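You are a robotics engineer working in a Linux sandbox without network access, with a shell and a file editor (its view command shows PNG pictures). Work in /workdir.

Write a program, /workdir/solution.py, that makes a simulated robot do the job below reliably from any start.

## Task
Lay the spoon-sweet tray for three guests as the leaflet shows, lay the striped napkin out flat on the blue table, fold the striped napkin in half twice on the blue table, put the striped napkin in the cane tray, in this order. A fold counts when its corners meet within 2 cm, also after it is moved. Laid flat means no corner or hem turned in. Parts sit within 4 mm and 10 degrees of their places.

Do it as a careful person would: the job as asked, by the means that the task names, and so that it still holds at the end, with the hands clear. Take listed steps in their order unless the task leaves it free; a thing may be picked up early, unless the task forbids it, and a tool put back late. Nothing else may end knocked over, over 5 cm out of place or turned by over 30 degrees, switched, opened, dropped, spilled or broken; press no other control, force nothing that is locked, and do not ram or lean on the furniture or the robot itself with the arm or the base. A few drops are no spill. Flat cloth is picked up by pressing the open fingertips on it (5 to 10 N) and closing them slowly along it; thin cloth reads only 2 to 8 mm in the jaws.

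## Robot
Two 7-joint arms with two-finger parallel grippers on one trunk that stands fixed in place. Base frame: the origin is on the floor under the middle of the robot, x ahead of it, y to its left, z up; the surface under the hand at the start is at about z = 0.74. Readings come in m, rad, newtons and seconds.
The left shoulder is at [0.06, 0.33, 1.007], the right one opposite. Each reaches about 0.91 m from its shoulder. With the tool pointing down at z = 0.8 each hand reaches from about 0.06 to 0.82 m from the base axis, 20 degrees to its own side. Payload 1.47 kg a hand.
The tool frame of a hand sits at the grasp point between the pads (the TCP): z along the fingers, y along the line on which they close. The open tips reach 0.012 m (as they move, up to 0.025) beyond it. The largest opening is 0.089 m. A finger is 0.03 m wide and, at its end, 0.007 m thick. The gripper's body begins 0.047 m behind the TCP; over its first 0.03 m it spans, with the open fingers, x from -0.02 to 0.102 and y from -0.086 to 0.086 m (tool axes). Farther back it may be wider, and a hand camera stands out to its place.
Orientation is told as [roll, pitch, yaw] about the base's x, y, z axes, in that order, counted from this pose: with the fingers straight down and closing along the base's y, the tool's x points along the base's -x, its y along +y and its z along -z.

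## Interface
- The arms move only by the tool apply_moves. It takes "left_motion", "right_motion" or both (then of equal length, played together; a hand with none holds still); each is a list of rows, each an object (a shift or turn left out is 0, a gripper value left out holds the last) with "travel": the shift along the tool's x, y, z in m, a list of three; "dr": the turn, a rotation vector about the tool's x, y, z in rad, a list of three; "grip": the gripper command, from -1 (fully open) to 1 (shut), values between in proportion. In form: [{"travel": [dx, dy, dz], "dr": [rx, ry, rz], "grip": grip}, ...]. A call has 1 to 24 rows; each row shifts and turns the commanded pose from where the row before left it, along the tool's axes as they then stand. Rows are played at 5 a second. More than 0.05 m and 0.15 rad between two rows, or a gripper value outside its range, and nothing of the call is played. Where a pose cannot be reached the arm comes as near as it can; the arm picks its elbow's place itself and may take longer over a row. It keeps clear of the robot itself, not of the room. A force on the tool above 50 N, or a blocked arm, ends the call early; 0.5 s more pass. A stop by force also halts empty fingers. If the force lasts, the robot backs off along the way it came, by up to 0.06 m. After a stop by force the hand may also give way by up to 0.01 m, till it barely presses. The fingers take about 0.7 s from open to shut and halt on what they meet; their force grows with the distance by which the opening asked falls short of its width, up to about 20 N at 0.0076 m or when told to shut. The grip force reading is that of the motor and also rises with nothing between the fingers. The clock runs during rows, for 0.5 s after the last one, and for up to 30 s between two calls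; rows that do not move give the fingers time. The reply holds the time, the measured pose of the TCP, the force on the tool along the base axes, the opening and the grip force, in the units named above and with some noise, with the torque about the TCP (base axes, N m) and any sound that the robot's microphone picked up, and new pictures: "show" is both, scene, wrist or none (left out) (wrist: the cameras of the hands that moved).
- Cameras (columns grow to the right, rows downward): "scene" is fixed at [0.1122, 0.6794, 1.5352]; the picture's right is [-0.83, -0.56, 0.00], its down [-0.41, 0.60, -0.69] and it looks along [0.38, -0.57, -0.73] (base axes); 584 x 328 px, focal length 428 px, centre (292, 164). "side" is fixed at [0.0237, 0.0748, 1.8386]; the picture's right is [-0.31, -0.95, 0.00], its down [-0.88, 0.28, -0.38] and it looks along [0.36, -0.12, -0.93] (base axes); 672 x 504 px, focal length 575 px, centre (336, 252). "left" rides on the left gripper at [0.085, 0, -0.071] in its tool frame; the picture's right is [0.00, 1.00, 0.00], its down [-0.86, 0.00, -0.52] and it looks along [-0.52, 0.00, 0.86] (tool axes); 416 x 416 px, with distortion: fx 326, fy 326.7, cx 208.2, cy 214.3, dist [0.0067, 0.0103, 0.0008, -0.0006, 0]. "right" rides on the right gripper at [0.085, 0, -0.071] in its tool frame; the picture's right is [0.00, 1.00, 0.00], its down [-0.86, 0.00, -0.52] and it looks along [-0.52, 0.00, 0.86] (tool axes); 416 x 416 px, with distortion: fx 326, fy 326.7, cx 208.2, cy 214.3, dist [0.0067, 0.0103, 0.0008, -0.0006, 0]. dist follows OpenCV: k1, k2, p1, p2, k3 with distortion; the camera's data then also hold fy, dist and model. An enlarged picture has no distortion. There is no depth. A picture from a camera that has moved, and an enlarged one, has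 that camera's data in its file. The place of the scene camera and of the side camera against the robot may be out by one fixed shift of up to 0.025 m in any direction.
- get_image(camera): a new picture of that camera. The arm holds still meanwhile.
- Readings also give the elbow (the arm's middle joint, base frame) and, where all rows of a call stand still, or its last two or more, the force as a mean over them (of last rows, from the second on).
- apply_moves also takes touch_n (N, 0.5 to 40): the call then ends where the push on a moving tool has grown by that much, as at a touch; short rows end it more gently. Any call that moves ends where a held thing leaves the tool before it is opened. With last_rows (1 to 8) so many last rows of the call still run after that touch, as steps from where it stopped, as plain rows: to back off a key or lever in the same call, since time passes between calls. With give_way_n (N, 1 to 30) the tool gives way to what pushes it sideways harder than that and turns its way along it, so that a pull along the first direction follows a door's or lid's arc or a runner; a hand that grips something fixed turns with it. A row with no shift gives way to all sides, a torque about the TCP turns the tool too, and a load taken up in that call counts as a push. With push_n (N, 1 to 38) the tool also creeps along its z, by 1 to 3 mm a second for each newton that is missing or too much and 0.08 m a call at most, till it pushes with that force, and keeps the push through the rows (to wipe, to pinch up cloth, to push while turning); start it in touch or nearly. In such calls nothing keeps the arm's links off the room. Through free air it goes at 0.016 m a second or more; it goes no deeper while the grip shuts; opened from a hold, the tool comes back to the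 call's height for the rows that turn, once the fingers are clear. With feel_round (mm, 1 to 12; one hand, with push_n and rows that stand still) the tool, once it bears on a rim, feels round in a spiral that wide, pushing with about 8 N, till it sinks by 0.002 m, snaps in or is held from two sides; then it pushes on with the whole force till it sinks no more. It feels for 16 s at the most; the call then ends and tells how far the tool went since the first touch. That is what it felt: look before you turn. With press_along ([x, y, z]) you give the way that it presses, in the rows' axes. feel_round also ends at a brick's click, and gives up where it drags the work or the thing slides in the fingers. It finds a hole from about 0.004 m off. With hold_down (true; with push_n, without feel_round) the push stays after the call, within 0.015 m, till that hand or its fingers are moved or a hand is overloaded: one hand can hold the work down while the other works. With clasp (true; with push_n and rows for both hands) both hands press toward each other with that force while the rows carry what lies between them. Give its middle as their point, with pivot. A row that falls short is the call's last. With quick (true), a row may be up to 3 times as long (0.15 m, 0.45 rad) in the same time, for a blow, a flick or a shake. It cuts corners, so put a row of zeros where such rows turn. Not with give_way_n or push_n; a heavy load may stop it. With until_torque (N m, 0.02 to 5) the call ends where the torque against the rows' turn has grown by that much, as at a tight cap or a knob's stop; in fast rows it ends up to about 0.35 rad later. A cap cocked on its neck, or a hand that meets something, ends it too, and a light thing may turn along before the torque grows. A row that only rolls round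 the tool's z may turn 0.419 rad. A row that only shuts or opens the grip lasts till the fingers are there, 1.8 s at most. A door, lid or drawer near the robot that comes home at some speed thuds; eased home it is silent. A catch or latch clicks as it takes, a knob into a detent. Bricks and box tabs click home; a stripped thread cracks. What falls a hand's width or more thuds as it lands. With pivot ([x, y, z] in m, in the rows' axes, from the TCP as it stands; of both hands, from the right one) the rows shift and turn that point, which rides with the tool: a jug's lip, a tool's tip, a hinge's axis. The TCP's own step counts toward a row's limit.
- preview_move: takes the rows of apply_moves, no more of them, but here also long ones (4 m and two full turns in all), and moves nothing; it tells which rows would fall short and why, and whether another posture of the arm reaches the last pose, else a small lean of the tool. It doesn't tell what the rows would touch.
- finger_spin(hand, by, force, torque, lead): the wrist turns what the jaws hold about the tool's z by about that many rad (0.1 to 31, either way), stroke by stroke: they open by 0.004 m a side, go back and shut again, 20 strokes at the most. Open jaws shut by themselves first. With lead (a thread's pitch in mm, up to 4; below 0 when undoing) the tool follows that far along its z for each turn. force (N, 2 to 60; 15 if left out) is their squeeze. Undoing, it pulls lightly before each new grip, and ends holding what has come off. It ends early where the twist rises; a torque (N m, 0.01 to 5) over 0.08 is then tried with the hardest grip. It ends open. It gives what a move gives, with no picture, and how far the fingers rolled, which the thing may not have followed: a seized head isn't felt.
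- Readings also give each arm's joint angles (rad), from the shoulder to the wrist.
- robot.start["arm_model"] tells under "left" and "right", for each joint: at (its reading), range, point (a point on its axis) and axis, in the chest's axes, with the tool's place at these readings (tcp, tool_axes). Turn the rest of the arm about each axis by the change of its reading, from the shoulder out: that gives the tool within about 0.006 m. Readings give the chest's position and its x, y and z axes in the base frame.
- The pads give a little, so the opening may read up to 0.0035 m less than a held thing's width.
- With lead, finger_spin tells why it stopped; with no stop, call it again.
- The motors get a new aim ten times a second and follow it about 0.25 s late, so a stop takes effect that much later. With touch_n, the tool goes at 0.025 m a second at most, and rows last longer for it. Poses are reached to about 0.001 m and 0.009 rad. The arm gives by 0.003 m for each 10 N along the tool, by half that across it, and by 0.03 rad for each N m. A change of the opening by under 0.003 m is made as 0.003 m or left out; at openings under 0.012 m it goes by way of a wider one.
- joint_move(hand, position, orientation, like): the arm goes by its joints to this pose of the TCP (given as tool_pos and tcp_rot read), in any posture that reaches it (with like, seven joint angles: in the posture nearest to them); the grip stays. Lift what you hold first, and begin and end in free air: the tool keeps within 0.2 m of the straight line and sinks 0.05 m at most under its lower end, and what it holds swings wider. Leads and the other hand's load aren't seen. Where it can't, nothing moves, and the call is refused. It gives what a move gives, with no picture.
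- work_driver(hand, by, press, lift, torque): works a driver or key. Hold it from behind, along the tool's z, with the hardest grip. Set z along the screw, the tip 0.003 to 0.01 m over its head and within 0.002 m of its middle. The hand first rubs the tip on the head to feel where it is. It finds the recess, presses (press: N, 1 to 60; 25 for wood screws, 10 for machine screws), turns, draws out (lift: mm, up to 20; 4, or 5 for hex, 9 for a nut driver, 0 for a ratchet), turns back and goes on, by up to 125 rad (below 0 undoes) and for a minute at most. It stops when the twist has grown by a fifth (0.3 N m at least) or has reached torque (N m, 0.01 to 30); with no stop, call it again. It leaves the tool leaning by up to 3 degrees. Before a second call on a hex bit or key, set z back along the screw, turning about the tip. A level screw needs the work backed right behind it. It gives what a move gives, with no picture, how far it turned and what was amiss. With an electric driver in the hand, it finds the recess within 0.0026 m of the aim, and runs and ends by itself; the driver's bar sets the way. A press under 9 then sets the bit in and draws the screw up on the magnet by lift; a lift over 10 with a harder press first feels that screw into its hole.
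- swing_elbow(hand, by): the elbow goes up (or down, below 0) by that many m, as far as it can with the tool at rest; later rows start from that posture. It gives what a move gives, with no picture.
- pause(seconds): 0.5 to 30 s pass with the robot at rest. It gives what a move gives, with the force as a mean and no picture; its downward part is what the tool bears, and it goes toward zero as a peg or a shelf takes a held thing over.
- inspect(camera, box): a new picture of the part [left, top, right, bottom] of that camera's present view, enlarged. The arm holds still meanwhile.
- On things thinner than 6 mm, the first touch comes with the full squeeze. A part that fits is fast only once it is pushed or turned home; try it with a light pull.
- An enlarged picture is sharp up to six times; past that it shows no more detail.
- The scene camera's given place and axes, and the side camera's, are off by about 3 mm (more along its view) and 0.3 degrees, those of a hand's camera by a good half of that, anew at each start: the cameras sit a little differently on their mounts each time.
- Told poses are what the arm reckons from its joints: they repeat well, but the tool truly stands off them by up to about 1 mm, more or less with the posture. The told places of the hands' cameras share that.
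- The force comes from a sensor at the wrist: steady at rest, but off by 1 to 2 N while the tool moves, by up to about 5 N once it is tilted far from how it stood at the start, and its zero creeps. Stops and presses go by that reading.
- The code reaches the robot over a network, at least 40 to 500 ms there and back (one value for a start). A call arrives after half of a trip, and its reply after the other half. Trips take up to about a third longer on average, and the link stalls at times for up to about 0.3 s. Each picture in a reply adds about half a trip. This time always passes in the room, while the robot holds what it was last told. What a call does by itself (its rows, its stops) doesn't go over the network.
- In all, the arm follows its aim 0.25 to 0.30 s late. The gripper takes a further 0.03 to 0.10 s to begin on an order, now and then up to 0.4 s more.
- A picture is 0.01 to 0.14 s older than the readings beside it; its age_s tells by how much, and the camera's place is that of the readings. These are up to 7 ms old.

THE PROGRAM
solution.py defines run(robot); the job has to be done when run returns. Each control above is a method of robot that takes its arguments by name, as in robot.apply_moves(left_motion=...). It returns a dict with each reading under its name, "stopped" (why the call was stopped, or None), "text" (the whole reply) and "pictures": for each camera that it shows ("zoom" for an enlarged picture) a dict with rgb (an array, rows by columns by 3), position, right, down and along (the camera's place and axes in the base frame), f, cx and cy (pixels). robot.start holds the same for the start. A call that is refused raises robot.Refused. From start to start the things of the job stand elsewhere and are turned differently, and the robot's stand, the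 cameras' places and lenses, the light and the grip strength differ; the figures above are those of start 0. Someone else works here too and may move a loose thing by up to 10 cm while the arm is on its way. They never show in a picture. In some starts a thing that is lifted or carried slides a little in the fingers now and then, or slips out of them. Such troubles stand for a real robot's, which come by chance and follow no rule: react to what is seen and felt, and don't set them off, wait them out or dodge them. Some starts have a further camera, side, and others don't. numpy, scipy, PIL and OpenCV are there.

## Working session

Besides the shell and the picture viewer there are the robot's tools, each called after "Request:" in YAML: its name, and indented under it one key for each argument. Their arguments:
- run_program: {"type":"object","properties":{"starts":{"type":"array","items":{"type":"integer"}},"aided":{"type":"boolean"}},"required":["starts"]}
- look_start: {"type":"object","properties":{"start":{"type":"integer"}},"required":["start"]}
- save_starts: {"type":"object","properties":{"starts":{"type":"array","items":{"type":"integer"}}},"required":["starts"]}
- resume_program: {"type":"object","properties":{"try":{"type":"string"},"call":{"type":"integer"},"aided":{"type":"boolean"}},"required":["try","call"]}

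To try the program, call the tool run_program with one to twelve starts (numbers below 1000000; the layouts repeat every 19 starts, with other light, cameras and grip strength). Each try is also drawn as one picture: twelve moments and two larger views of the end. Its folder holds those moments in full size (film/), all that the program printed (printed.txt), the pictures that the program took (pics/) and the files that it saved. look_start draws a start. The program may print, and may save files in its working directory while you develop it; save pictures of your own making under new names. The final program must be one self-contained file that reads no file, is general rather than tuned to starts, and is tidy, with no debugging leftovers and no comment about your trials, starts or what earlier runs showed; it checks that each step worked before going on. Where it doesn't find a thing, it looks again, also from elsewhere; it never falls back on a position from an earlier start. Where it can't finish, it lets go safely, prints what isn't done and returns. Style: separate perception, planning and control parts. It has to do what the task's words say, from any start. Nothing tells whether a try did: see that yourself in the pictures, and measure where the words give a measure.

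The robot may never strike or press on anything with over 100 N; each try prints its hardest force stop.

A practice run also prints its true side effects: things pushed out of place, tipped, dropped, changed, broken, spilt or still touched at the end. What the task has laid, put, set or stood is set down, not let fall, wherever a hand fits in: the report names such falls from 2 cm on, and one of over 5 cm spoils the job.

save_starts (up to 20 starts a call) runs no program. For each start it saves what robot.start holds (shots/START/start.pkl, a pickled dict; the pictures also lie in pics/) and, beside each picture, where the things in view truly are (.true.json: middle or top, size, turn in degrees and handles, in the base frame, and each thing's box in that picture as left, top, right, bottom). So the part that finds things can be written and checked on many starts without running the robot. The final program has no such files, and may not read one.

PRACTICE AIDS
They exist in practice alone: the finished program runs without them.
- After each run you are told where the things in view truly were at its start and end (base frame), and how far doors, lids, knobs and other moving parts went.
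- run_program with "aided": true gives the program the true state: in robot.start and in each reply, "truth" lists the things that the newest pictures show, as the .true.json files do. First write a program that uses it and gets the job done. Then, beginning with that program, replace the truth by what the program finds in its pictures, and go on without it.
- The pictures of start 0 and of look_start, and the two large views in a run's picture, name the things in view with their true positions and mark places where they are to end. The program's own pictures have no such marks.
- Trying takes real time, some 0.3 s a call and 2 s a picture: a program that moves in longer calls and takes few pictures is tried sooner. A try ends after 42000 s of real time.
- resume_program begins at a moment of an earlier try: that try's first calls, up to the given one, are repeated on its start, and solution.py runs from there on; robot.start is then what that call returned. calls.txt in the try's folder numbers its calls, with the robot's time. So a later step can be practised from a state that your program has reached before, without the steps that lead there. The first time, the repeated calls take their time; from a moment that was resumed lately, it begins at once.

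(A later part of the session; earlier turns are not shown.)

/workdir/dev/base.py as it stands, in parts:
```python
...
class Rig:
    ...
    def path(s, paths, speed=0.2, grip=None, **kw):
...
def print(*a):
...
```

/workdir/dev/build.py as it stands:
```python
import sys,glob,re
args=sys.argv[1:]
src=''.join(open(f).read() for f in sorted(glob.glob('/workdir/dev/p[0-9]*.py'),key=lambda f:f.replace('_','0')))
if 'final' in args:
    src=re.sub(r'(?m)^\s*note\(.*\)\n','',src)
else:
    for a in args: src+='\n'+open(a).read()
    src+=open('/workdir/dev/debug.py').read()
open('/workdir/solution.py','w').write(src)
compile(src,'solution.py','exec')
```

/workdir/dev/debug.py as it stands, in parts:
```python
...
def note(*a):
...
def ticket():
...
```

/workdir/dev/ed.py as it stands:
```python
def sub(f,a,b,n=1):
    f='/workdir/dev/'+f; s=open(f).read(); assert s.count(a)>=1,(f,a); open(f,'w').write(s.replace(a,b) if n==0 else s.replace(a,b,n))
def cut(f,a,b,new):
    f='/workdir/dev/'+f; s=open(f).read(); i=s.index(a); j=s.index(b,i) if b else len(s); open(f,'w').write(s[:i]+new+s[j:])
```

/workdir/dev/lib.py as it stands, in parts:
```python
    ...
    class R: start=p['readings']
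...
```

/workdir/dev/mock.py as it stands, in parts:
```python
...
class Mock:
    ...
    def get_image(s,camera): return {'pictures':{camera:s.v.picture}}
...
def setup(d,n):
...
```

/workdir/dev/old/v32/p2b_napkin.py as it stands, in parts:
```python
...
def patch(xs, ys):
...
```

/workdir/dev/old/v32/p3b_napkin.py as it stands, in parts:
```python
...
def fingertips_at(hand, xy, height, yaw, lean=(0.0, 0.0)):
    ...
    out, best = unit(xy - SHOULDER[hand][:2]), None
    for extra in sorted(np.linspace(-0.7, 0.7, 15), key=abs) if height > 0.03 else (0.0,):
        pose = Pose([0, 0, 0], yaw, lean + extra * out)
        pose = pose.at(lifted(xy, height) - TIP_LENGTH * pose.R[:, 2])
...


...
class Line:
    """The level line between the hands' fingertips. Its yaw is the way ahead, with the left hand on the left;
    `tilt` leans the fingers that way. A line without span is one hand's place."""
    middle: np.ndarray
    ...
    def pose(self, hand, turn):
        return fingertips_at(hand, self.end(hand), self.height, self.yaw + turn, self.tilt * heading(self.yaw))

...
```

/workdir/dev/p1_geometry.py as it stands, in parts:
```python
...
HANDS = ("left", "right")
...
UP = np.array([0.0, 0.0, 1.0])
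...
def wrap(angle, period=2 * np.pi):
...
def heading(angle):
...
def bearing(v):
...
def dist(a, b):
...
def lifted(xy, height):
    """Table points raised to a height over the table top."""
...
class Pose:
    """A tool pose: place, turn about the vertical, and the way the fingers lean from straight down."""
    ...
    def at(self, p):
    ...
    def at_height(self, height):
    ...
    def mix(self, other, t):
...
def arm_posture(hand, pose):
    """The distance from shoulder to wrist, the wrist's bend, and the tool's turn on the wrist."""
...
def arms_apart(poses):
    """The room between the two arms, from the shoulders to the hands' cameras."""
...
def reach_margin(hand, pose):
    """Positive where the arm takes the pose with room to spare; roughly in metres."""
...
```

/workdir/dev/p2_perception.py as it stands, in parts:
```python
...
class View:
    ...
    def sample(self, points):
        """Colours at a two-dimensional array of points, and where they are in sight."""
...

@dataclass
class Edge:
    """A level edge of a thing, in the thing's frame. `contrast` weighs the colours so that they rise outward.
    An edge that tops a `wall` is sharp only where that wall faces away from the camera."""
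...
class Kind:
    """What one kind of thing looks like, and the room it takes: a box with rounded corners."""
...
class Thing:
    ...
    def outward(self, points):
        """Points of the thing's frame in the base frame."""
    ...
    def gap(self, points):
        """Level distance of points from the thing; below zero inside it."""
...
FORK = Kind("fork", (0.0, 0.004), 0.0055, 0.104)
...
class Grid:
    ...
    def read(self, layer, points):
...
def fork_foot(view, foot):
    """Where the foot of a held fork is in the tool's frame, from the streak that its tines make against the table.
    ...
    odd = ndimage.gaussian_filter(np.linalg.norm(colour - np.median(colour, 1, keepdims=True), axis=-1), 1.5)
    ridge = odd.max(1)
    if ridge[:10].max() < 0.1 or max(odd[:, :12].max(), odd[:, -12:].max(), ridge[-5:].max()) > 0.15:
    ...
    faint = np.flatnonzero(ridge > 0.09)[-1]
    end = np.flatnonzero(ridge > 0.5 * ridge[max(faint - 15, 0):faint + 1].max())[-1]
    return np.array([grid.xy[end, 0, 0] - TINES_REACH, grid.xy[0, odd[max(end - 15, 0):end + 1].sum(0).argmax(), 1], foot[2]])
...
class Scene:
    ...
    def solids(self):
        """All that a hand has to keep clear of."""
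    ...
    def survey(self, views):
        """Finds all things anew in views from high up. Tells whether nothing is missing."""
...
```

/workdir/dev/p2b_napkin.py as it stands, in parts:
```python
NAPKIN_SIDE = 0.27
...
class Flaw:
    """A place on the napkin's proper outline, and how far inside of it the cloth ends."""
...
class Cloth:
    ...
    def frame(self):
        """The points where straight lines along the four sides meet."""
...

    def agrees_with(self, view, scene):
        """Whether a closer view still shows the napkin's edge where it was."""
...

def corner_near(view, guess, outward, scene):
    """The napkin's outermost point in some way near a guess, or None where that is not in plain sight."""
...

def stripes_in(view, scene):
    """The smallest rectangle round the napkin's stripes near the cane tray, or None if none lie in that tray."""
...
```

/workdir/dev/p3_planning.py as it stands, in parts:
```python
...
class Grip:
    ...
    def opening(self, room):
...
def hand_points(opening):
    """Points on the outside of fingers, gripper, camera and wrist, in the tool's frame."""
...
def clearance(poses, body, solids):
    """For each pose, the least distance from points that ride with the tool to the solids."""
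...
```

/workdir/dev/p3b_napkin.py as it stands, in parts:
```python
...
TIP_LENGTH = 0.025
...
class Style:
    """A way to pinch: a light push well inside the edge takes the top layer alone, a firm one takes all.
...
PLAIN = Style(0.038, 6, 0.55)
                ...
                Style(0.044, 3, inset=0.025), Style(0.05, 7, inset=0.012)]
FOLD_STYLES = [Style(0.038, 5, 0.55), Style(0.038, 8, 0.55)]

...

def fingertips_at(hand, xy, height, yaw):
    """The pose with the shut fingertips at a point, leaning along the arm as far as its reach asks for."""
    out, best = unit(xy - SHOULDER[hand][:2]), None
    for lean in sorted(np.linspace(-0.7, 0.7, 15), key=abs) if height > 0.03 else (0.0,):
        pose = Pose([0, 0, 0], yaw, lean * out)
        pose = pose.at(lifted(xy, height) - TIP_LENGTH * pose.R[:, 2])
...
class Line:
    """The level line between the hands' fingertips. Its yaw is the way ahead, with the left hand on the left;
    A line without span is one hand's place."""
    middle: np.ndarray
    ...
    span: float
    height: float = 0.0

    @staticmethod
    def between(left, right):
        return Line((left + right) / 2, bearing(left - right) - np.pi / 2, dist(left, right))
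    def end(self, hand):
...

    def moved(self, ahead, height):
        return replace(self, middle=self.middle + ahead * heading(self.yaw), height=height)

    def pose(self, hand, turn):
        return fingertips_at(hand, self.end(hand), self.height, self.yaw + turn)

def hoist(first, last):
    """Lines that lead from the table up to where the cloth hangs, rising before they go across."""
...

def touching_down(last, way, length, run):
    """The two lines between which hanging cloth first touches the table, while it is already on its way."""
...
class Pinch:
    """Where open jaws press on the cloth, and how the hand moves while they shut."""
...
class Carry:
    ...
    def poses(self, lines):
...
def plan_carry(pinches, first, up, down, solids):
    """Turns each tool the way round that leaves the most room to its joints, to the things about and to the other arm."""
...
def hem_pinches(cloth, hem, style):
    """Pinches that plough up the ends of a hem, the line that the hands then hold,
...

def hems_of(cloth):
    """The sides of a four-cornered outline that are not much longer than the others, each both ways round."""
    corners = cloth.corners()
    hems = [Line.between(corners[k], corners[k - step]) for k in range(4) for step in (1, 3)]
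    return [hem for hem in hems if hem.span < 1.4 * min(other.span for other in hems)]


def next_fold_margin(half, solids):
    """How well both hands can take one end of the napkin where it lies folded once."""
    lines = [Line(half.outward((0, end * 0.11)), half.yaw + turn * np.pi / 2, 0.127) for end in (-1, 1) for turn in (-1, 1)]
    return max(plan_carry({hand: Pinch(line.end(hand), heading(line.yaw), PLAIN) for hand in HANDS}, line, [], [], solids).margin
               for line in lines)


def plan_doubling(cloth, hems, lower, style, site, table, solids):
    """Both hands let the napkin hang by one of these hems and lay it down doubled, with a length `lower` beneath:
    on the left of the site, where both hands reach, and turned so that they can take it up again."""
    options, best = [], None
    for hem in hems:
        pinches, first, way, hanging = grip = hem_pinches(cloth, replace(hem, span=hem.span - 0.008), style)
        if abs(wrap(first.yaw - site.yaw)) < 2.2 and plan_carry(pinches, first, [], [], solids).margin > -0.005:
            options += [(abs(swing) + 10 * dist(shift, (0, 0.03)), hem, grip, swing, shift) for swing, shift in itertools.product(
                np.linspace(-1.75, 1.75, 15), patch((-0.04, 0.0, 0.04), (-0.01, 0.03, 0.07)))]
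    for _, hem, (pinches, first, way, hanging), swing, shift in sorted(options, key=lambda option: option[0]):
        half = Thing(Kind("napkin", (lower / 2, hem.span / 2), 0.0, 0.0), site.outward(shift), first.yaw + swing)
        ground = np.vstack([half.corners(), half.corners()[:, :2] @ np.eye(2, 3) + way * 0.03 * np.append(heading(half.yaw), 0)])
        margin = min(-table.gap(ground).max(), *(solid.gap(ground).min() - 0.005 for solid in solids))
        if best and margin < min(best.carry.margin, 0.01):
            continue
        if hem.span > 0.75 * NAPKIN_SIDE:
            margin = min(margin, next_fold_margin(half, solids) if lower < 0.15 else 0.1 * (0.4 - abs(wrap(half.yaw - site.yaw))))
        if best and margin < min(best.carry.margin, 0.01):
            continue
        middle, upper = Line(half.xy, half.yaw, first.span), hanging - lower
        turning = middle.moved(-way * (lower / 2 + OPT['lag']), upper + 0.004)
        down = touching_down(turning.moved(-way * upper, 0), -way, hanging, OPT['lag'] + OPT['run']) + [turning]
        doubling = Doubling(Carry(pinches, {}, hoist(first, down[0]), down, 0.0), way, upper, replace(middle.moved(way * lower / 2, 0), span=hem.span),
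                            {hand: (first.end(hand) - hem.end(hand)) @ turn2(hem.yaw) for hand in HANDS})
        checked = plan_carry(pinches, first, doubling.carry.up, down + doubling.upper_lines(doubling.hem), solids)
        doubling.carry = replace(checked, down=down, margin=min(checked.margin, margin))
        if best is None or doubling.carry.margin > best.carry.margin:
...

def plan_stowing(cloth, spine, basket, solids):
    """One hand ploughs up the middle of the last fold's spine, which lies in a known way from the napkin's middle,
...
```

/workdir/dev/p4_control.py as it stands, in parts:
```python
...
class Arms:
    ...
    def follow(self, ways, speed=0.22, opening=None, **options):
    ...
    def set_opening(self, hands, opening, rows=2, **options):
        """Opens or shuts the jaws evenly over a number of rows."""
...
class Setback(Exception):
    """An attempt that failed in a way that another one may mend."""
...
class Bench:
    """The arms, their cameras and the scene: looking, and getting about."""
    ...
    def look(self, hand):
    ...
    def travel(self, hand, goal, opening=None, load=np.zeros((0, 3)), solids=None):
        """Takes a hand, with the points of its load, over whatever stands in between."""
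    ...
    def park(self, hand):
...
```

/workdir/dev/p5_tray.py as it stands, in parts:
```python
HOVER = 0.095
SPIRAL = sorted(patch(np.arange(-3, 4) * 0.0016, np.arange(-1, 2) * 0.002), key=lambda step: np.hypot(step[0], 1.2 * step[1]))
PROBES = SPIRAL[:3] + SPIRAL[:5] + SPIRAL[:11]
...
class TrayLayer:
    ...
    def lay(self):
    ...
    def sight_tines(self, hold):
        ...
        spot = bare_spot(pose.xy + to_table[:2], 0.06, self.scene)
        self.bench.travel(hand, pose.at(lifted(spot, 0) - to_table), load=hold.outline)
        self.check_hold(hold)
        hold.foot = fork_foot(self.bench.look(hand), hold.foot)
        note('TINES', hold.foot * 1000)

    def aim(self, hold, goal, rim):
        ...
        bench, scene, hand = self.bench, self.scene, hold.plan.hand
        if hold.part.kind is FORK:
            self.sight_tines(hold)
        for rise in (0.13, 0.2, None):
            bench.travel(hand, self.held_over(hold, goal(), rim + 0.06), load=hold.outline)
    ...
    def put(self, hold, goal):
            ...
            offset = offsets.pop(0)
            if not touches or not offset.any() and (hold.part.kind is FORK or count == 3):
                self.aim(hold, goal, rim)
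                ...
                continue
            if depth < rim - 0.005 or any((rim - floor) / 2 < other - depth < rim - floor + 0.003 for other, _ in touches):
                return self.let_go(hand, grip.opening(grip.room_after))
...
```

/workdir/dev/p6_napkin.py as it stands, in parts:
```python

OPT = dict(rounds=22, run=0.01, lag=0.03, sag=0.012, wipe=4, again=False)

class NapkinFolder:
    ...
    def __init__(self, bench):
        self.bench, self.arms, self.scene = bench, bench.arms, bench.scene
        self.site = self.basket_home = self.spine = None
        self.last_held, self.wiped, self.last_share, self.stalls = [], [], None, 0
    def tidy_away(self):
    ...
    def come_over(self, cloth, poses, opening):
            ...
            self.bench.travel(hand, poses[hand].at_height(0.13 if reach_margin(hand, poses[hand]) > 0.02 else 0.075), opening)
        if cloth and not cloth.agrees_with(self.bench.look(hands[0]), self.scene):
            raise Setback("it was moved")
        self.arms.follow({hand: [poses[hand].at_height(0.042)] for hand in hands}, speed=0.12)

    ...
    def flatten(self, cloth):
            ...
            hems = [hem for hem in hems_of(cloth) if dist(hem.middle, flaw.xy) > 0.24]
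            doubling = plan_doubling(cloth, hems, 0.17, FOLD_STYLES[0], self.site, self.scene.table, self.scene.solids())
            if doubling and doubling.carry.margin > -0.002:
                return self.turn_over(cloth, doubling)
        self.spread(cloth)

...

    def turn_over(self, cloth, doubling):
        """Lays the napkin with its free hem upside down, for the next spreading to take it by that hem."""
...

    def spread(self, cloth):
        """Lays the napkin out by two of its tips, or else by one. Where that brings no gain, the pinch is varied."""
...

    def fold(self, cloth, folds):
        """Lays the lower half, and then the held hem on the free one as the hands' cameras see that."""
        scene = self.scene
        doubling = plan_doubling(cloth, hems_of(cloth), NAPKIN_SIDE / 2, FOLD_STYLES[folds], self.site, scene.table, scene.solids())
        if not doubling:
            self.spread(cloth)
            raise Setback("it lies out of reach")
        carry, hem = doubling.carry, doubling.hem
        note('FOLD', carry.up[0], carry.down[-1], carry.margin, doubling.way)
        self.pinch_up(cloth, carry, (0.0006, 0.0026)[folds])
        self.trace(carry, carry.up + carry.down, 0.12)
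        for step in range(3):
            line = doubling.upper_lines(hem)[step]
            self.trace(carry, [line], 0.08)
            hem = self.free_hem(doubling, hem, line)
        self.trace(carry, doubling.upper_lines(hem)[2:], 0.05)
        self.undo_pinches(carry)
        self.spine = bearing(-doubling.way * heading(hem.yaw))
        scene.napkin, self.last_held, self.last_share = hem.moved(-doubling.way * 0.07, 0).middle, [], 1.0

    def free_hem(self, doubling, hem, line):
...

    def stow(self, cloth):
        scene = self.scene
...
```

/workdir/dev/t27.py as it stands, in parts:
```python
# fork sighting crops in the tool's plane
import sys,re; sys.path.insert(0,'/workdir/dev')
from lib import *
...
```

View /workdir/v/a.png

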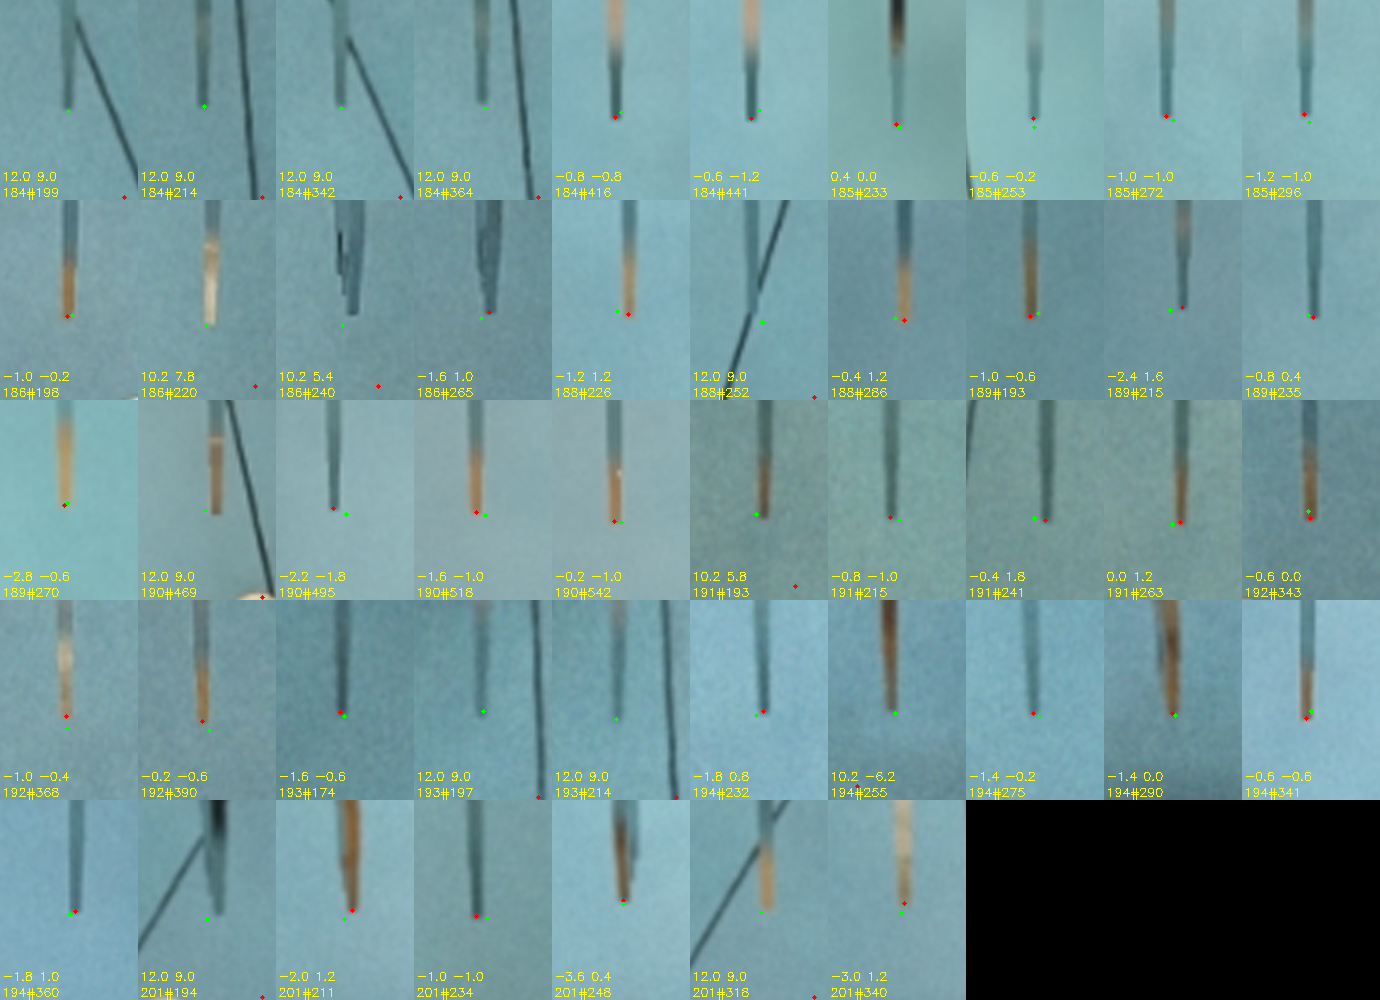

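```bash
cd /workdir; cat > /tmp/e.py <<'E'
import sys; sys.path.insert(0,'/workdir/dev')
from ed import *
cut('p2_perception.py','    ridge = odd.max(1)','    end = np.flat','''    ridge, behind = odd[:, 20:-20].max(1), max(odd[:, :12].max(), odd[:, -12:].max(), odd[-10:].max())
    if behind > 0.17 or ridge[:10].max() < behind + 0.03:
        return None
    faint = np.flatnonzero(ridge > max(behind + 0.02, 0.08))[-1]
''')
f='p5_tray.py'
cut(f,'SPIRAL = ','\n\n@dataclass','''SPIRAL = sorted(patch(np.arange(-3, 4) * 0.0015, np.arange(-1, 2) * 0.0016), key=lambda step: np.hypot(step[0], 0.9 * step[1]))
PROBES = SPIRAL[:5] + SPIRAL[:9] + SPIRAL[:13]
''')
cut(f,'        self.bench.travel(hand, pose.at(lifted(spot, 0) - to_table)',"        note('TINES'",'''        for ahead in (0.0, 0.025, -0.025):
            self.bench.travel(hand, pose.at(lifted(spot + (ahead, 0.0), 0) - to_table), load=hold.outline)
            self.check_hold(hold)
            foot = fork_foot(self.bench.look(hand), hold.foot)
            if foot is not None:
                hold.foot = foot * (1, 0.4, 1)
                break
''')
sub(f,'(hold.part.kind is FORK or count == 3)','(hold.part.kind is FORK or count == 5)')
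sub(f,'if depth < rim - 0.005 or any(','if depth < 0.4 * rim + 0.6 * floor or any(')
sub(f,'''            if hold.part.kind is FORK:
                hold.foot[2], depth = hold.foot[2] + depth - rim, rim
''','''            if hold.part.kind is FORK and len(touches) > 1 and all(abs(other - depth) < 0.0015 for other, _ in touches[:2]):
                hold.foot[2], depth, touches = hold.foot[2] + depth - rim, rim, [(rim, offset)]
''')
f='p3b_napkin.py'
sub(f,'FOLD_STYLES = [Style(0.038, 5, 0.55), Style(0.038, 8, 0.55)]','FOLD_STYLES = [Style(0.04, 7), Style(0.04, 16)]')
sub(f,'def fingertips_at(hand, xy, height, yaw):','def fingertips_at(hand, xy, height, yaw, lean):')
sub(f,'''    for lean in sorted(np.linspace(-0.7, 0.7, 15), key=abs) if height > 0.03 else (0.0,):
        pose = Pose([0, 0, 0], yaw, lean * out)''','''    for extra in sorted(np.linspace(-0.7, 0.7, 15), key=abs) if height > 0.03 else (0.0,):
        pose = Pose([0, 0, 0], yaw, lean + extra * out)''')
sub(f,"    A line without span is one hand's place.","    `tilt` leans the fingers that way. A line without span is one hand's place.")
sub(f,"    height: float = 0.0\n\n    @staticmethod","    height: float = 0.0\n    tilt: float = 0.0\n\n    @staticmethod")
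sub(f,'''    def moved(self, ahead, height):
        return replace(self, middle=self.middle + ahead * heading(self.yaw), height=height)''','''    def moved(self, ahead, height, tilt=0.0):
        return replace(self, middle=self.middle + ahead * heading(self.yaw), height=height, tilt=tilt)''')
sub(f,"self.height, self.yaw + turn)","self.height, self.yaw + turn, self.tilt * heading(self.yaw))")
cut(f,'def touching_down(','@dataclass\nclass Pinch','''def touching_down(last, way, length, run, glide=0.05):
    """The two lines between which hanging cloth first touches the table, while it is already on its way."""
    return [last.moved(-way * (length + run - 0.015 + glide), length + 0.014), last.moved(-way * (length + run - 0.015), length - 0.008)]


def drape(last, way, length, run, glide=0.05):
    """Lines along which cloth of a length, hanging from the hands, is drawn onto the table in the way ahead (1)
    or back (-1), and is drawn on by `run` to straighten it."""
    return touching_down(last, way, length, run, glide) + [
        last.moved(-way * 0.035, 0.035, last.tilt), last.moved(0, last.height + 0.012, last.tilt), last]


''')
cut(f,'@dataclass\nclass Doubling','def plan_stowing','''def hems_of(cloth):
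    """The sides of a four-cornered outline, each both ways round."""
    corners = cloth.corners()
    return [Line.between(corners[k], corners[k - step]) for k in range(4) for step in (1, 3)]


def plan_turning(cloth, hems, site, table, solids):
    """Both hands let the napkin hang by one of these hems, lay its lower part down on its face,
    and the rest back over that."""
    carries = []
    for hem, shift in itertools.product(hems, patch((0.0, -0.04, 0.04), (0.02, -0.01))):
        pinches, first, way, hanging = hem_pinches(cloth, replace(hem, span=hem.span - 0.008), PLAIN)
        if abs(wrap(first.yaw - site.yaw)) < 2.2:
            middle, upper = Line(site.outward(shift), first.yaw + wrap(site.yaw - first.yaw), first.span), hanging - 0.17
            turning = middle.moved(-way * 0.115, upper + 0.004)
            down = touching_down(turning.moved(-way * upper, 0), -way, hanging, 0.04) + [
                turning, middle.moved(-way * 0.03, 0.03), middle.moved(0, 0.018), middle.moved(0, 0.008)]
            carries.append(plan_carry(pinches, first, hoist(first, down[0]), down, solids))
            if carries[-1].margin > 0.006:
                break
    return max(carries, key=lambda carry: carry.margin, default=None)


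def fold_pinches(line, style):
    return {hand: Pinch(line.end(hand), heading(line.yaw), style) for hand in HANDS}


def middle_lines(cloth):
    """The lines that the napkin can be folded along, each both ways round, with the length of the halves."""
    corners = cloth.frame()
    middles = (corners + np.roll(corners, -1, 0)) / 2
    lines = [(Line.between(middles[k], middles[k - 2]), dist(middles[k - 1], middles[k - 3]) / 2) for k in range(4)]
    return [(replace(line, span=line.span - (0.016 if line.span > 0.75 * NAPKIN_SIDE else 0.008)), length)
            for line, length in lines if line.span < 2.4 * length]


def plan_fold(cloth, style, site, table, solids):
    """Both hands pinch up the ends of a middle line, let the halves hang together, and draw them onto the table:
    on the left of the site, where both hands reach, and turned so that they can take the next middle line."""
    options, best = [], None
    for first, length in middle_lines(cloth):
        if abs(wrap(first.yaw - site.yaw)) < 2.2 and plan_carry(fold_pinches(first, style), first, [], [], solids).margin > -0.005:
            options += [(first, length, *choice) for choice in itertools.product(
                np.linspace(-1.75, 1.75, 15), (-1, 1), patch((0.0, 0.04, -0.04), (0.06, 0.1, 0.02)), (1.0, 0.7))]
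    for first, length, swing, way, shift, part in sorted(options, key=lambda o: abs(o[2]) + 8 * (1 - o[5]) + 10 * dist(o[4], (0, 0.06))):
        half = Thing(Kind("napkin", (length / 2, first.span / 2 + 0.008), 0.0, 0.0), site.outward(shift), first.yaw + swing)
        ground = np.vstack([half.corners(), half.corners() - way * (OPT['run'] + OPT['glide'] / 3) * np.append(heading(half.yaw), 0)])
        margin = min(-table.gap(half.corners()).max() - 0.005, *(solid.gap(ground).min() - 0.01 for solid in solids))
        if best and margin < min(best.margin, 0.01):
            continue
        if first.span > 0.75 * NAPKIN_SIDE:
            lines = [Line(half.xy, half.yaw + turn, length - 0.008) for turn in (-np.pi / 2, np.pi / 2)]
            margin = min(margin, max(plan_carry(fold_pinches(line, style), line, [], [], solids).margin for line in lines) - 0.005)
        if best and margin < min(best.margin, 0.01):
            continue
        hanging, raised = length - style.opening / 2, replace(first, height=0.1)
        last = Line(half.outward((way * (hanging - length / 2), 0)), half.yaw, first.span - 0.003, 0.008, -way * 0.5 * part)
        down = drape(last, way, hanging, OPT["run"], OPT["glide"])
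        carry = plan_carry(fold_pinches(first, style), first, [raised] + hoist(raised, down[0])[1::2], down, solids)
        carry.margin = min(carry.margin, margin)
        if best is None or carry.margin > best.margin:
            best = carry
        if best.margin > 0.008:
            break
    return best


''')
f='p6_napkin.py'
sub(f,'OPT = dict(rounds=22, run=0.01, lag=0.03, sag=0.012, wipe=4, again=False)','OPT = dict(rounds=22, run=0.02, glide=0.05, wipe=4, again=False)')
cut(f,'            doubling = plan_doubling(cloth, hems, 0.17','        self.spread(cloth)','''            turning = plan_turning(cloth, hems, self.site, self.scene.table, self.scene.solids())
            if turning and turning.margin > -0.002:
                return self.turn_over(cloth, turning)
''')
cut(f,'    def turn_over(','    def spread(','''    def turn_over(self, cloth, carry):
        """Lays the napkin with its free hem upside down, for the next spreading to take it by that hem."""
        note('FLIP', carry.down[-1], carry.margin)
        self.pinch_up(cloth, carry)
        self.trace(carry, carry.up + carry.down)
        self.undo_pinches(carry)
        self.scene.napkin, self.last_held, self.wiped, self.last_share = self.site.xy, [carry.down[2].end(hand) for hand in HANDS], [], 0.4

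''')
cut(f,'    def fold(self','    def stow(','''    def fold(self, cloth, folds):
        carry = plan_fold(cloth, FOLD_STYLES[folds], self.site, self.scene.table, self.scene.solids())
        if not carry:
            self.spread(cloth)
            raise Setback("it lies out of reach")
        note('FOLD', carry.up[0], carry.down[-1], carry.margin)
        self.pinch_up(cloth, carry)
        self.trace(carry, carry.up + carry.down, 0.12)
        self.release(carry)

    def release(self, carry):
        """Draws the leaning fingers off the spine of a fold."""
        arms = self.arms
        arms.set_opening(HANDS, 0.014, rows=3)
        arms.follow({hand: [pose.at(pose.p - 0.035 * pose.R[:, 2]), pose.at(pose.p - 0.05 * pose.R[:, 2] + 0.06 * UP)]
                     for hand, pose in zip(HANDS, map(arms.pose, HANDS))}, speed=0.1)
        self.spine = bearing(carry.down[-1].middle - carry.down[0].middle)
        self.scene.napkin, self.last_held, self.wiped, self.last_share = carry.down[-1].middle - 0.05 * heading(self.spine), [], [], 1.0

''')
cut(f,'        if cloth and not cloth.agrees_with','        self.arms.follow({hand: [poses[hand].at_height(0.042)]','''        if cloth and not cloth.same_as(self.doubted) and not cloth.agrees_with(self.bench.look(hands[0]), self.scene):
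            self.doubted = cloth
            raise Setback("it was moved")
        self.doubted = None
''')
sub(f,'self.site = self.basket_home = self.spine = None','self.site = self.basket_home = self.spine = self.doubted = None')
f='p2b_napkin.py'
cut(f,'def corner_near(','def stripes_in(','')
sub(f,'    def agrees_with(','''    def same_as(self, other):
        return other is not None and np.abs(other.grid.read(other.inside, self.outline)).mean() < 0.004

    def agrees_with(''')
E
python3 /tmp/e.py; OMP_NUM_THREADS=1 python3 dev/t27.py '033*' && python3 - <<'E'
import sys,re; sys.path.insert(0,'/workdir/dev')
E
cat dev/t8.py; cat dev/t25.py | head -30; cat dev/mock.py | head -60
```

```text
import sys; sys.path.insert(0,'/workdir/dev')
from t6 import *
def half_of(d,w): return Sq(Thing(NAPKIN,d.hem.moved(-d.way*0.0675,0).middle,d.hem.yaw),(.0685,w))
for n in map(int,sys.argv[1:]) if sys.argv[1:] else range(19):
    S=scene(n); others=[t for t in S.solids() if t is not S.basket]; site=plan_site(S.table,others); sh=plan_shift(S.basket,site,S.table,others); S.basket.xy=S.basket.xy+sh
    c=Sq(site,(.137,.137)); T=c.tips(); out={}; t0=time.time()
    for l,r in itertools.permutations(T,2):
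        y=wrap(Line.between(l.xy,r.xy).yaw-site.yaw)
        if dist(l.xy,r.xy)<0.3 and abs(y)<2.1:
            m=site.inward((l.xy+r.xy)/2); k='far' if m[0]>.1 else 'near' if m[0]<-.1 else 'L' if m[1]>0 else 'R'; out[k]=max(out.get(k,-999),round(1000*plan_spreading(c,l,r,PLAIN,site,S.solids()).margin))
    t1=time.time(); f1=plan_doubling(c,hems_of(c),0.135,FOLD_STYLES[0],site,S.table,S.solids()); c2=half_of(f1,.137); t2=time.time()
    f2=plan_doubling(c2,hems_of(c2),0.135,FOLD_STYLES[1],site,S.table,S.solids()); t3=time.time()
    if not f2: print(n,'NONE',f1.carry.margin,f1.hem,site.xy); continue
    st=plan_stowing(half_of(f2,.0685),f2.hem.yaw+np.pi*(f2.way>0),S.basket,others)
    fl=[]
    for k in c.corners():
        d=plan_doubling(c,[h for h in hems_of(c) if dist(h.middle,k)>0.24],0.17,FOLD_STYLES[0],site,S.table,S.solids()); fl.append('%.0f/%.0f'%(d.carry.margin*1000 if d else -99,1000*plan_wipe(Flaw(k,unit(k-c.centre),0.012),S.solids()).margin))
    D=lambda f:'%.0f w%d y%.1f>%.1f %s'%(f.carry.margin*1000,f.way,wrap(f.carry.up[0].yaw-site.yaw),wrap(f.hem.yaw-site.yaw),np.round(100*site.inward(f.hem.moved(-f.way*.0675,0).middle)).astype(int))
    print(n,site.xy,'%.2f'%site.yaw,*['%s %d'%x for x in sorted(out.items())],'| f1',D(f1),'f2',D(f2),'stow %.0f'%(st.margin*1000),'flip/wipe',*fl,'%.0f %.0f'%(t2-t1,t3-t2),flush=True)
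import sys; sys.path.insert(0,'/workdir/dev')
from t6 import *
for n in range(19):
    S=scene(n); others=[t for t in S.solids() if t is not S.basket]; site=plan_site(S.table,others); sh=plan_shift(S.basket,site,S.table,others); S.basket.xy=S.basket.xy+sh
    edge=S.table.corners()[:,0].min(); out=[]
    for span in (0.127,0.255):
        best=[]
        for y in np.arange(-0.3,0.11,0.05):
            L=[Line(np.array([edge+dx,y]),0.0,span,h) for dx,h in ((-0.03,0.15),(-0.03,0.035),(0.05,0.035),(0.16,0.035))]
            c=plan_carry({h:Pinch(L[-1].end(h),heading(0),PLAIN) for h in HANDS},L[-1],[],L,S.solids())
            G=Thing(Kind('n',(0.08,span/2+0.01),0,0),np.array([edge+0.08,y])).corners()
            best.append('%4.0f'%(1000*min(c.margin,min(s.gap(G).min() for s in S.solids()))))
        out.append(''.join(best))
    print('%2d edge %.2f site %.2f %.2f block %.2f %.2f'%(n,edge,*site.xy,*S.block.xy),' |'.join(out))
# kinematic stand-in, only to catch exceptions
import sys; sys.path.insert(0,'/workdir/dev')
from t5 import *
import lib
class Mock:
    class Refused(Exception): pass
    def __init__(s,v):
        s.start=dict(v.picture['readings']); s.r=dict(s.start); s.v=v; s.n=0; s.floor=0.026; s.held=0.002; s.calls=[]
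    def put(s,h,p,R):
        s.r[h+'_tool_pos']=list(p); s.r[h+'_tcp_rot']=list(Rotation.from_matrix(R@TOOL_DOWN).as_euler('xyz'))
        P=Pose.from_axes(p,R,0); j=list(s.r[h+'_joint angles']); j[6]=(arm_posture(h,P)[2]-np.pi)*SIDE[h]; j[2]=0; s.r[h+'_joint angles']=j
    def apply_moves(s,touch_n=None,**kw):
        s.n+=1; s.r=dict(s.r,stopped=None,text=''); L=set()
        for h in HANDS:
            rows=kw.get(h+'_motion')
            if rows is None: continue
            assert 1<=len(rows)<=24; L.add(len(rows))
            p=np.array(s.r[h+'_tool_pos']); R=Rotation.from_euler('xyz',s.r[h+'_tcp_rot']).as_matrix()@TOOL_DOWN
            for r in rows:
                t=np.array(r.get('travel',[0,0,0])); d=np.array(r.get('dr',[0,0,0.])); assert np.linalg.norm(t)<=0.05 and np.linalg.norm(d)<=0.15 and abs(r.get('grip',0))<=1 and len(t)==3,r
                p=p+R@t; R=R@rotation(d)
                if 'grip' in r: s.r[h+'_width']=max((1-r['grip'])/2*MAX_OPENING,s.held); s.r[h+'_grip_force']=20*(r['grip']>0.95)
                if touch_n and p[2]-TABLE_Z<s.floor: p[2]=TABLE_Z+s.floor; s.r['stopped']='as was asked'; break
            s.put(h,p,R); s.calls.append((h,Pose.from_axes(p,R,0),reach_margin(h,Pose.from_axes(p,R,0))))
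        assert len(L)==1
        return s.r
    def get_image(s,camera): return {'pictures':{camera:s.v.picture}}
    def pause(s,**k): return s.r
    swing_elbow=joint_move=pause
def setup(d,n):
    for l in open(d+'/log.txt'):
        if l.startswith('SITE'): x=[float(a) for a in re.findall(r'-?\d+\.\d*',l)]; site=Thing(NAPKIN,np.array(x[:2]),x[2])
    v=load(f'{d}/c{n:03d}.pkl'); t=[t for t in v.truth if t['name']=='striped napkin'][0]
    S=scene_of(d); S.loose=[]; S.seated=[(k,p) for k in (JAR,GLASS,DISH) for p in POCKETS[k.name]]; S.forks_in_block=[]; S.forks_in_rack=list(SLOTS)
    S.basket.xy=S.basket.xy+plan_shift(S.basket,site,S.table,[q for q in S.solids() if q is not S.basket])
    B=Bench(Mock(v)); B.scene=S; F=NapkinFolder(B); F.site=site
    return F,Cloth([v],Grid.around(t['centre'][:2],0.28,0.001),S)
if __name__=='__main__':
    d='/workdir/runs/031_start160'
    F,c=setup(d,486); F.flatten(c)
    F,c=setup(d,347); F.flatten(c); F.flatten(c)
    for i in range(5): F.flatten(c)
    F,c=setup(d,401); F.fold(c,0)
    F,c=setup(d,416); F.arms.robot.held=0.003; F.fold(c,1); print(F.arms.robot.n)
    F.find_basket=lambda: F.bench.look('right'); F.arms.robot.held=0.01; F.scene.refresh=lambda *a,**k: True
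    try: F.stow(setup(d,431)[1])
    except Setback as e: print(e)
    F.fetch(Thing(NAPKIN,F.scene.basket.xy))
```

```bash
cd /workdir; cat > /tmp/e.py <<'E'
import sys; sys.path.insert(0,'/workdir/dev')
from ed import *
f='p3b_napkin.py'
sub(f,'def touching_down(last, way, length, run, glide=0.05):','def touching_down(last, way, length, run, dip=0.008):')
sub(f,'    return [last.moved(-way * (length + run - 0.015 + glide), length + 0.014), last.moved(-way * (length + run - 0.015), length - 0.008)]',
'''    lower = last.moved(-way * (length - dip + run - 0.007), length - dip)
    return [lower.moved(-way * 2.3 * (dip + 0.014), length + 0.014), lower]''')
sub(f,'def drape(last, way, length, run, glide=0.05):','def drape(last, way, length, run, dip=0.008):')
sub(f,'touching_down(last, way, length, run, glide) + [','touching_down(last, way, length, run, dip) + [')
sub(f,"OPT['glide'] / 3","OPT['dip']"); sub(f,'OPT["glide"]','OPT["dip"]')
sub('p6_napkin.py','glide=0.05','dip=0.008')
E
python3 /tmp/e.py
cat > dev/xh.py <<'E'

import random
DEEPEST_FLAWS = (0.0115, 0.016, 0.016)
def _truth(self, tag, zoom=False):
    r = self.arms.robot; A = self.arms
    tips = np.array([A.pose(h).p + TIP_LENGTH * A.pose(h).R[:, 2] for h in HANDS])
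    r.get_image(camera='right')
    t = [t for t in r.truth or [] if t['name'] == 'striped napkin']
    note('STAGE', tag, r.n, str(dict(tips=np.round(tips, 4).tolist(), C=t[0]['own_corners'] if t else None, w=[A.opening(h) for h in HANDS])))
    if zoom and r.start0:
        p = r.start0; d = tips.mean(0) - [0, 0, 0.06] - p['position']; u = p['cx'] + p['f'] * (d @ p['right']) / (d @ p['along']); v = p['cy'] + p['f'] * (d @ p['down']) / (d @ p['along'])
        try: r.inspect(camera='scene', box=[int(max(u - 55, 0)), int(max(v - 55, 0)), int(min(u + 55, 584)), int(min(v + 55, 328))]); note('SNAP hang', r.n)
        except Exception as e: note(e)
def _margin(self, carry, lines):
    P = carry.poses(lines); S = self.scene.solids()
    sw = {h: [a.mix(b, t) for a, b in zip(P[h], P[h][1:]) for t in (0.25, 0.5, 0.75, 1)] for h in HANDS}
    return min(*(reach_margin(h, p) for h in HANDS for p in P[h]), *(clearance(sw[h], hand_points(0.0), S).min() - 0.003 for h in HANDS),
               *(arms_apart(dict(zip(HANDS, q))) - 0.003 for q in zip(*P.values())), *(2 - abs(arm_posture(h, a)[2] - arm_posture(h, b)[2]) for h in HANDS for a, b in zip(P[h], P[h][1:])))
def _edge(self, carry, L):
    T = self.scene.table; yaw = wrap(T.yaw, np.pi / 2); best = None
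    if abs(wrap(carry.down[-1].yaw)) > 1.8: return None
    for back, y in itertools.product((0.05, 0.035, 0.02), (-0.1, -0.05, -0.15, 0.0, -0.2)):
        xs = np.arange(0.1, 0.5, 0.002); x = xs[np.argmax(T.gap(patch(xs, y)) < 0)]
        e = Line(np.array([x, y]), carry.down[-1].yaw + wrap(yaw - carry.down[-1].yaw), carry.down[-1].span)
        down = [e.moved(-back, L + 0.02), e.moved(-back, 0.06), e.moved(0.02, 0.04), e.moved(L + 0.005, 0.035, -0.35), e.moved(L + 0.04, 0.02, -0.35), e.moved(L + 0.04, 0.008, -0.35)]
        G = Thing(Kind('n', (0.08, e.span / 2 + 0.01), 0, 0), e.moved(0.08, 0).middle, e.yaw).corners()
        m = min(_margin(self, carry, [carry.down[0]] + down), *(s.gap(G).min() - 0.005 for s in self.scene.solids()))
        if m > 0.003: return down
def _fold(self, cloth, folds):
    style = Style(random.choice((0.036, 0.04, 0.044)), random.choice((12, 18)) if folds else 7)
    OPT.update(dip=0.035 if folds else random.choice((0.008, 0.03)))
    carry = plan_fold(cloth, style, self.site, self.scene.table, self.scene.solids())
    if not carry:
        self.spread(cloth); raise Setback("it lies out of reach")
    note('FOLD', carry.up[0], carry.down[-1], carry.margin, OPT['dip'])
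    self.pinch_up(cloth, carry)
    _truth(self, 'P')
    if not folds:
        self.trace(carry, carry.up, 0.12); _truth(self, 'H'); self.trace(carry, carry.down, 0.12); _truth(self, 'L%d' % (1000 * OPT['dip']))
        return self.release(carry)
    L, last = carry.down[0].height - 0.014, carry.down[-1]; way = -np.sign(last.tilt)
    V = {'long': carry.down, 'std': drape(last, way, L, 0.02)}
    edge = _edge(self, carry, L)
    if edge: V['edge'] = edge
    names = random.sample(list(V), len(V))[:2]
    self.trace(carry, carry.up[:1], 0.12)
    for k, name in enumerate(names):
        down = V[name]
        self.trace(carry, ([replace(V[names[0]][-1], height=L + 0.014, tilt=0.0)] if k else [replace(carry.up[0], height=L + 0.014)]) + down[:1], 0.12); _truth(self, 'H', zoom=k == 0)
        self.trace(carry, down[1:], 0.12); _truth(self, name)
    carry.down = down
    self.release(carry)
NapkinFolder.fold = _fold
def run(robot):
    random.seed(ticket()); OPT.update(rounds=18, again=True)
    B = Bench(robot); B.survey()
    try: TrayLayer(B).lay()
    except Trouble as t: note('TROUBLE', t)
    note('TRAY DONE', robot.n); robot.tag = 'cloth'
    try: NapkinFolder(B).tidy_away()
    except Trouble as t: note('TROUBLE', t)
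    for hand in HANDS: B.park(hand)
E
cat > /tmp/m.py <<'E'
import sys; sys.path.insert(0,'/workdir/dev')
from mock import *
import lib, time
exec(open('/workdir/dev/xh.py').read(), lib.__dict__)
Mock.truth=None; Mock.start0=None
d='/workdir/runs/031_start160'
F,c=setup(d,486); F.flatten(c)
F,c=setup(d,347); F.flatten(c); F.flatten(c)
for i in range(3): F.flatten(c)
F,c=setup(d,401); t=time.time(); F.fold(c,0); print(time.time()-t)
fl=Flaw(c.corners()[0],np.array([1.,0]),0.01); tn=plan_turning(c,[h for h in hems_of(c) if dist(h.middle,fl.xy)>0.24],F.site,F.scene.table,F.scene.solids()); F.turn_over(c,tn)
for i in range(3):
    F,c=setup(d,416); F.arms.robot.held=0.003; t=time.time(); F.fold(c,1); print(F.arms.robot.n,time.time()-t, min(x[2] for x in F.arms.robot.calls))
print(c.same_as(c), c.same_as(setup(d,401)[1]))
E
OMP_NUM_THREADS=1 python3 /tmp/m.py 2>&1 | grep -v "^EDGE" | cut -c1-170 | tail -50
```

```text
TUG Tip(xy=array([0.347, 0.051]), outward=array([-0.6884,  0.7254]), turn=np.float64(1.5707963267948963), likeness=np.float32(1.0)) Line(middle=array([ 0.3498, -0.1358]),
PINCH r2.0 0.02239956117224124 Style(opening=0.038, push=6, cover=0.55, inset=0.0, turn=0.0)
TUG Tip(xy=array([0.376, 0.054]), outward=array([-0.6691,  0.7431]), turn=np.float64(1.2042771838760873), likeness=np.float32(0.11756567)) Line(middle=array([ 0.3488, -0.
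PINCH r2.0 0.02248969485567348 Style(opening=0.038, push=6, cover=0.55, inset=0.0, turn=0.0)
PINCH l2.0 r2.0 0.021111754310909166 Style(opening=0.038, push=3, cover=1.0, inset=0.004, turn=0.0)
SPAN 0.18862794066627553 0.276 -0.1
PINCH l2.0 r2.0 -0.00016488392779498168 Style(opening=0.038, push=4, cover=0.5, inset=0.0, turn=1.5707963267948966)
SPAN 0.14452945988372026 0.276 -0.1
TUG Tip(xy=array([0.498, 0.07 ]), outward=array([0.3827, 0.9239]), turn=np.float64(1.0471975511965976), likeness=np.float32(0.78450924)) Line(middle=array([ 0.6111, -0.24
PINCH r2.0 0.03712588349459586 Style(opening=0.038, push=6, cover=0.55, inset=0.0, turn=0.0)
PINCH l2.0 r2.0 0.00530379252473403 Style(opening=0.044, push=3, cover=1.0, inset=0.025, turn=0.0)
SPAN 0.1468128059809497 0.276 -0.1
FOLD Line(middle=array([ 0.4816, -0.095 ], dtype=float32), yaw=-4.711919621625219, span=0.25606891792991177, height=0.1, tilt=0.0) Line(middle=array([ 0.484 , -0.1248]), 
PINCH l2.0 r2.0 0.010660356430114482 Style(opening=0.04, push=7, cover=1.0, inset=0.0, turn=0.0)
STAGE P 6 {'tips': [[0.3536, -0.0951, 0.741], [0.6097, -0.095, 0.741]], 'C': None, 'w': [0.002, 0.002]}
STAGE H 7 {'tips': [[0.3559, 0.077, 0.8717], [0.612, 0.0771, 0.8717]], 'C': None, 'w': [0.002, 0.002]}
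STAGE L30 8 {'tips': [[0.3575, -0.1249, 0.748], [0.6106, -0.1248, 0.748]], 'C': None, 'w': [0.002, 0.002]}
0.47750401496887207
FLIP Line(middle=array([ 0.484, -0.076]), yaw=0.0, span=0.25003100888300983, height=0.008, tilt=0.0) 0.027823580995317062
PINCH l2.0 r2.0 0.027823580995317062 Style(opening=0.038, push=6, cover=0.55, inset=0.0, turn=0.0)
FOLD Line(middle=array([ 0.4834, -0.0248], dtype=float32), yaw=-0.03496272961166902, span=0.1312624005345856, height=0.1, tilt=0.0) Line(middle=array([ 0.53  , -0.0259]),
PINCH l3.0 r3.0 0.00805070226079967 Style(opening=0.044, push=18, cover=1.0, inset=0.0, turn=0.0)
STAGE P 6 {'tips': [[0.4857, 0.0408, 0.741], [0.4811, -0.0904, 0.741]], 'C': None, 'w': [0.003, 0.003]}
STAGE H 8 {'tips': [[0.3485, 0.0, 0.8703], [0.3758, -0.1253, 0.8703]], 'C': None, 'w': [0.003, 0.003]}
STAGE std 9 {'tips': [[0.5164, 0.0367, 0.748], [0.5437, -0.0886, 0.748]], 'C': None, 'w': [0.003, 0.003]}
STAGE H 10 {'tips': [[0.3142, -0.0075, 0.8703], [0.3415, -0.1328, 0.8703]], 'C': None, 'w': [0.003, 0.003]}
STAGE long 11 {'tips': [[0.5164, 0.0367, 0.748], [0.5437, -0.0886, 0.748]], 'C': None, 'w': [0.003, 0.003]}
13 0.30745863914489746 0.002416086911826598
FOLD Line(middle=array([ 0.4834, -0.0248], dtype=float32), yaw=-0.03496272961166902, span=0.1312624005345856, height=0.1, tilt=0.0) Line(middle=array([ 0.53  , -0.0259]),
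PINCH l3.0 r3.0 0.00805070226079967 Style(opening=0.044, push=18, cover=1.0, inset=0.0, turn=0.0)
STAGE P 6 {'tips': [[0.4857, 0.0408, 0.741], [0.4811, -0.0904, 0.741]], 'C': None, 'w': [0.003, 0.003]}
STAGE H 8 {'tips': [[0.3485, 0.0, 0.8703], [0.3758, -0.1253, 0.8703]], 'C': None, 'w': [0.003, 0.003]}
STAGE std 9 {'tips': [[0.5164, 0.0367, 0.748], [0.5437, -0.0886, 0.748]], 'C': None, 'w': [0.003, 0.003]}
STAGE H 10 {'tips': [[0.2818, 0.014, 0.8763], [0.2822, -0.1143, 0.8763]], 'C': None, 'w': [0.003, 0.003]}
STAGE edge 11 {'tips': [[0.488, 0.0146, 0.748], [0.4885, -0.1136, 0.748]], 'C': None, 'w': [0.003, 0.003]}
13 0.3076920509338379 0.01533509837197733
FOLD Line(middle=array([ 0.4834, -0.0248], dtype=float32), yaw=-0.03496272961166902, span=0.1312624005345856, height=0.1, tilt=0.0) Line(middle=array([ 0.534 , -0.0251]),
PINCH l3.0 r3.0 0.00805070226079967 Style(opening=0.036, push=12, cover=1.0, inset=0.0, turn=0.0)
STAGE P 6 {'tips': [[0.4857, 0.0408, 0.741], [0.4811, -0.0904, 0.741]], 'C': None, 'w': [0.003, 0.003]}
STAGE H 8 {'tips': [[0.2818, 0.014, 0.8803], [0.2822, -0.1143, 0.8803]], 'C': None, 'w': [0.003, 0.003]}
STAGE edge 9 {'tips': [[0.492, 0.0147, 0.748], [0.4925, -0.1136, 0.748]], 'C': None, 'w': [0.003, 0.003]}
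STAGE H 10 {'tips': [[0.3142, -0.0075, 0.8743], [0.3415, -0.1328, 0.8743]], 'C': None, 'w': [0.003, 0.003]}
STAGE long 11 {'tips': [[0.5203, 0.0376, 0.748], [0.5476, -0.0877, 0.748]], 'C': None, 'w': [0.003, 0.003]}
13 0.32013773918151855 -0.001439007187910235
True False
```

```bash
cd /workdir; rm -f dev/tickets/*; python3 dev/build.py dev/xh.py
```

```text
(no output)
```

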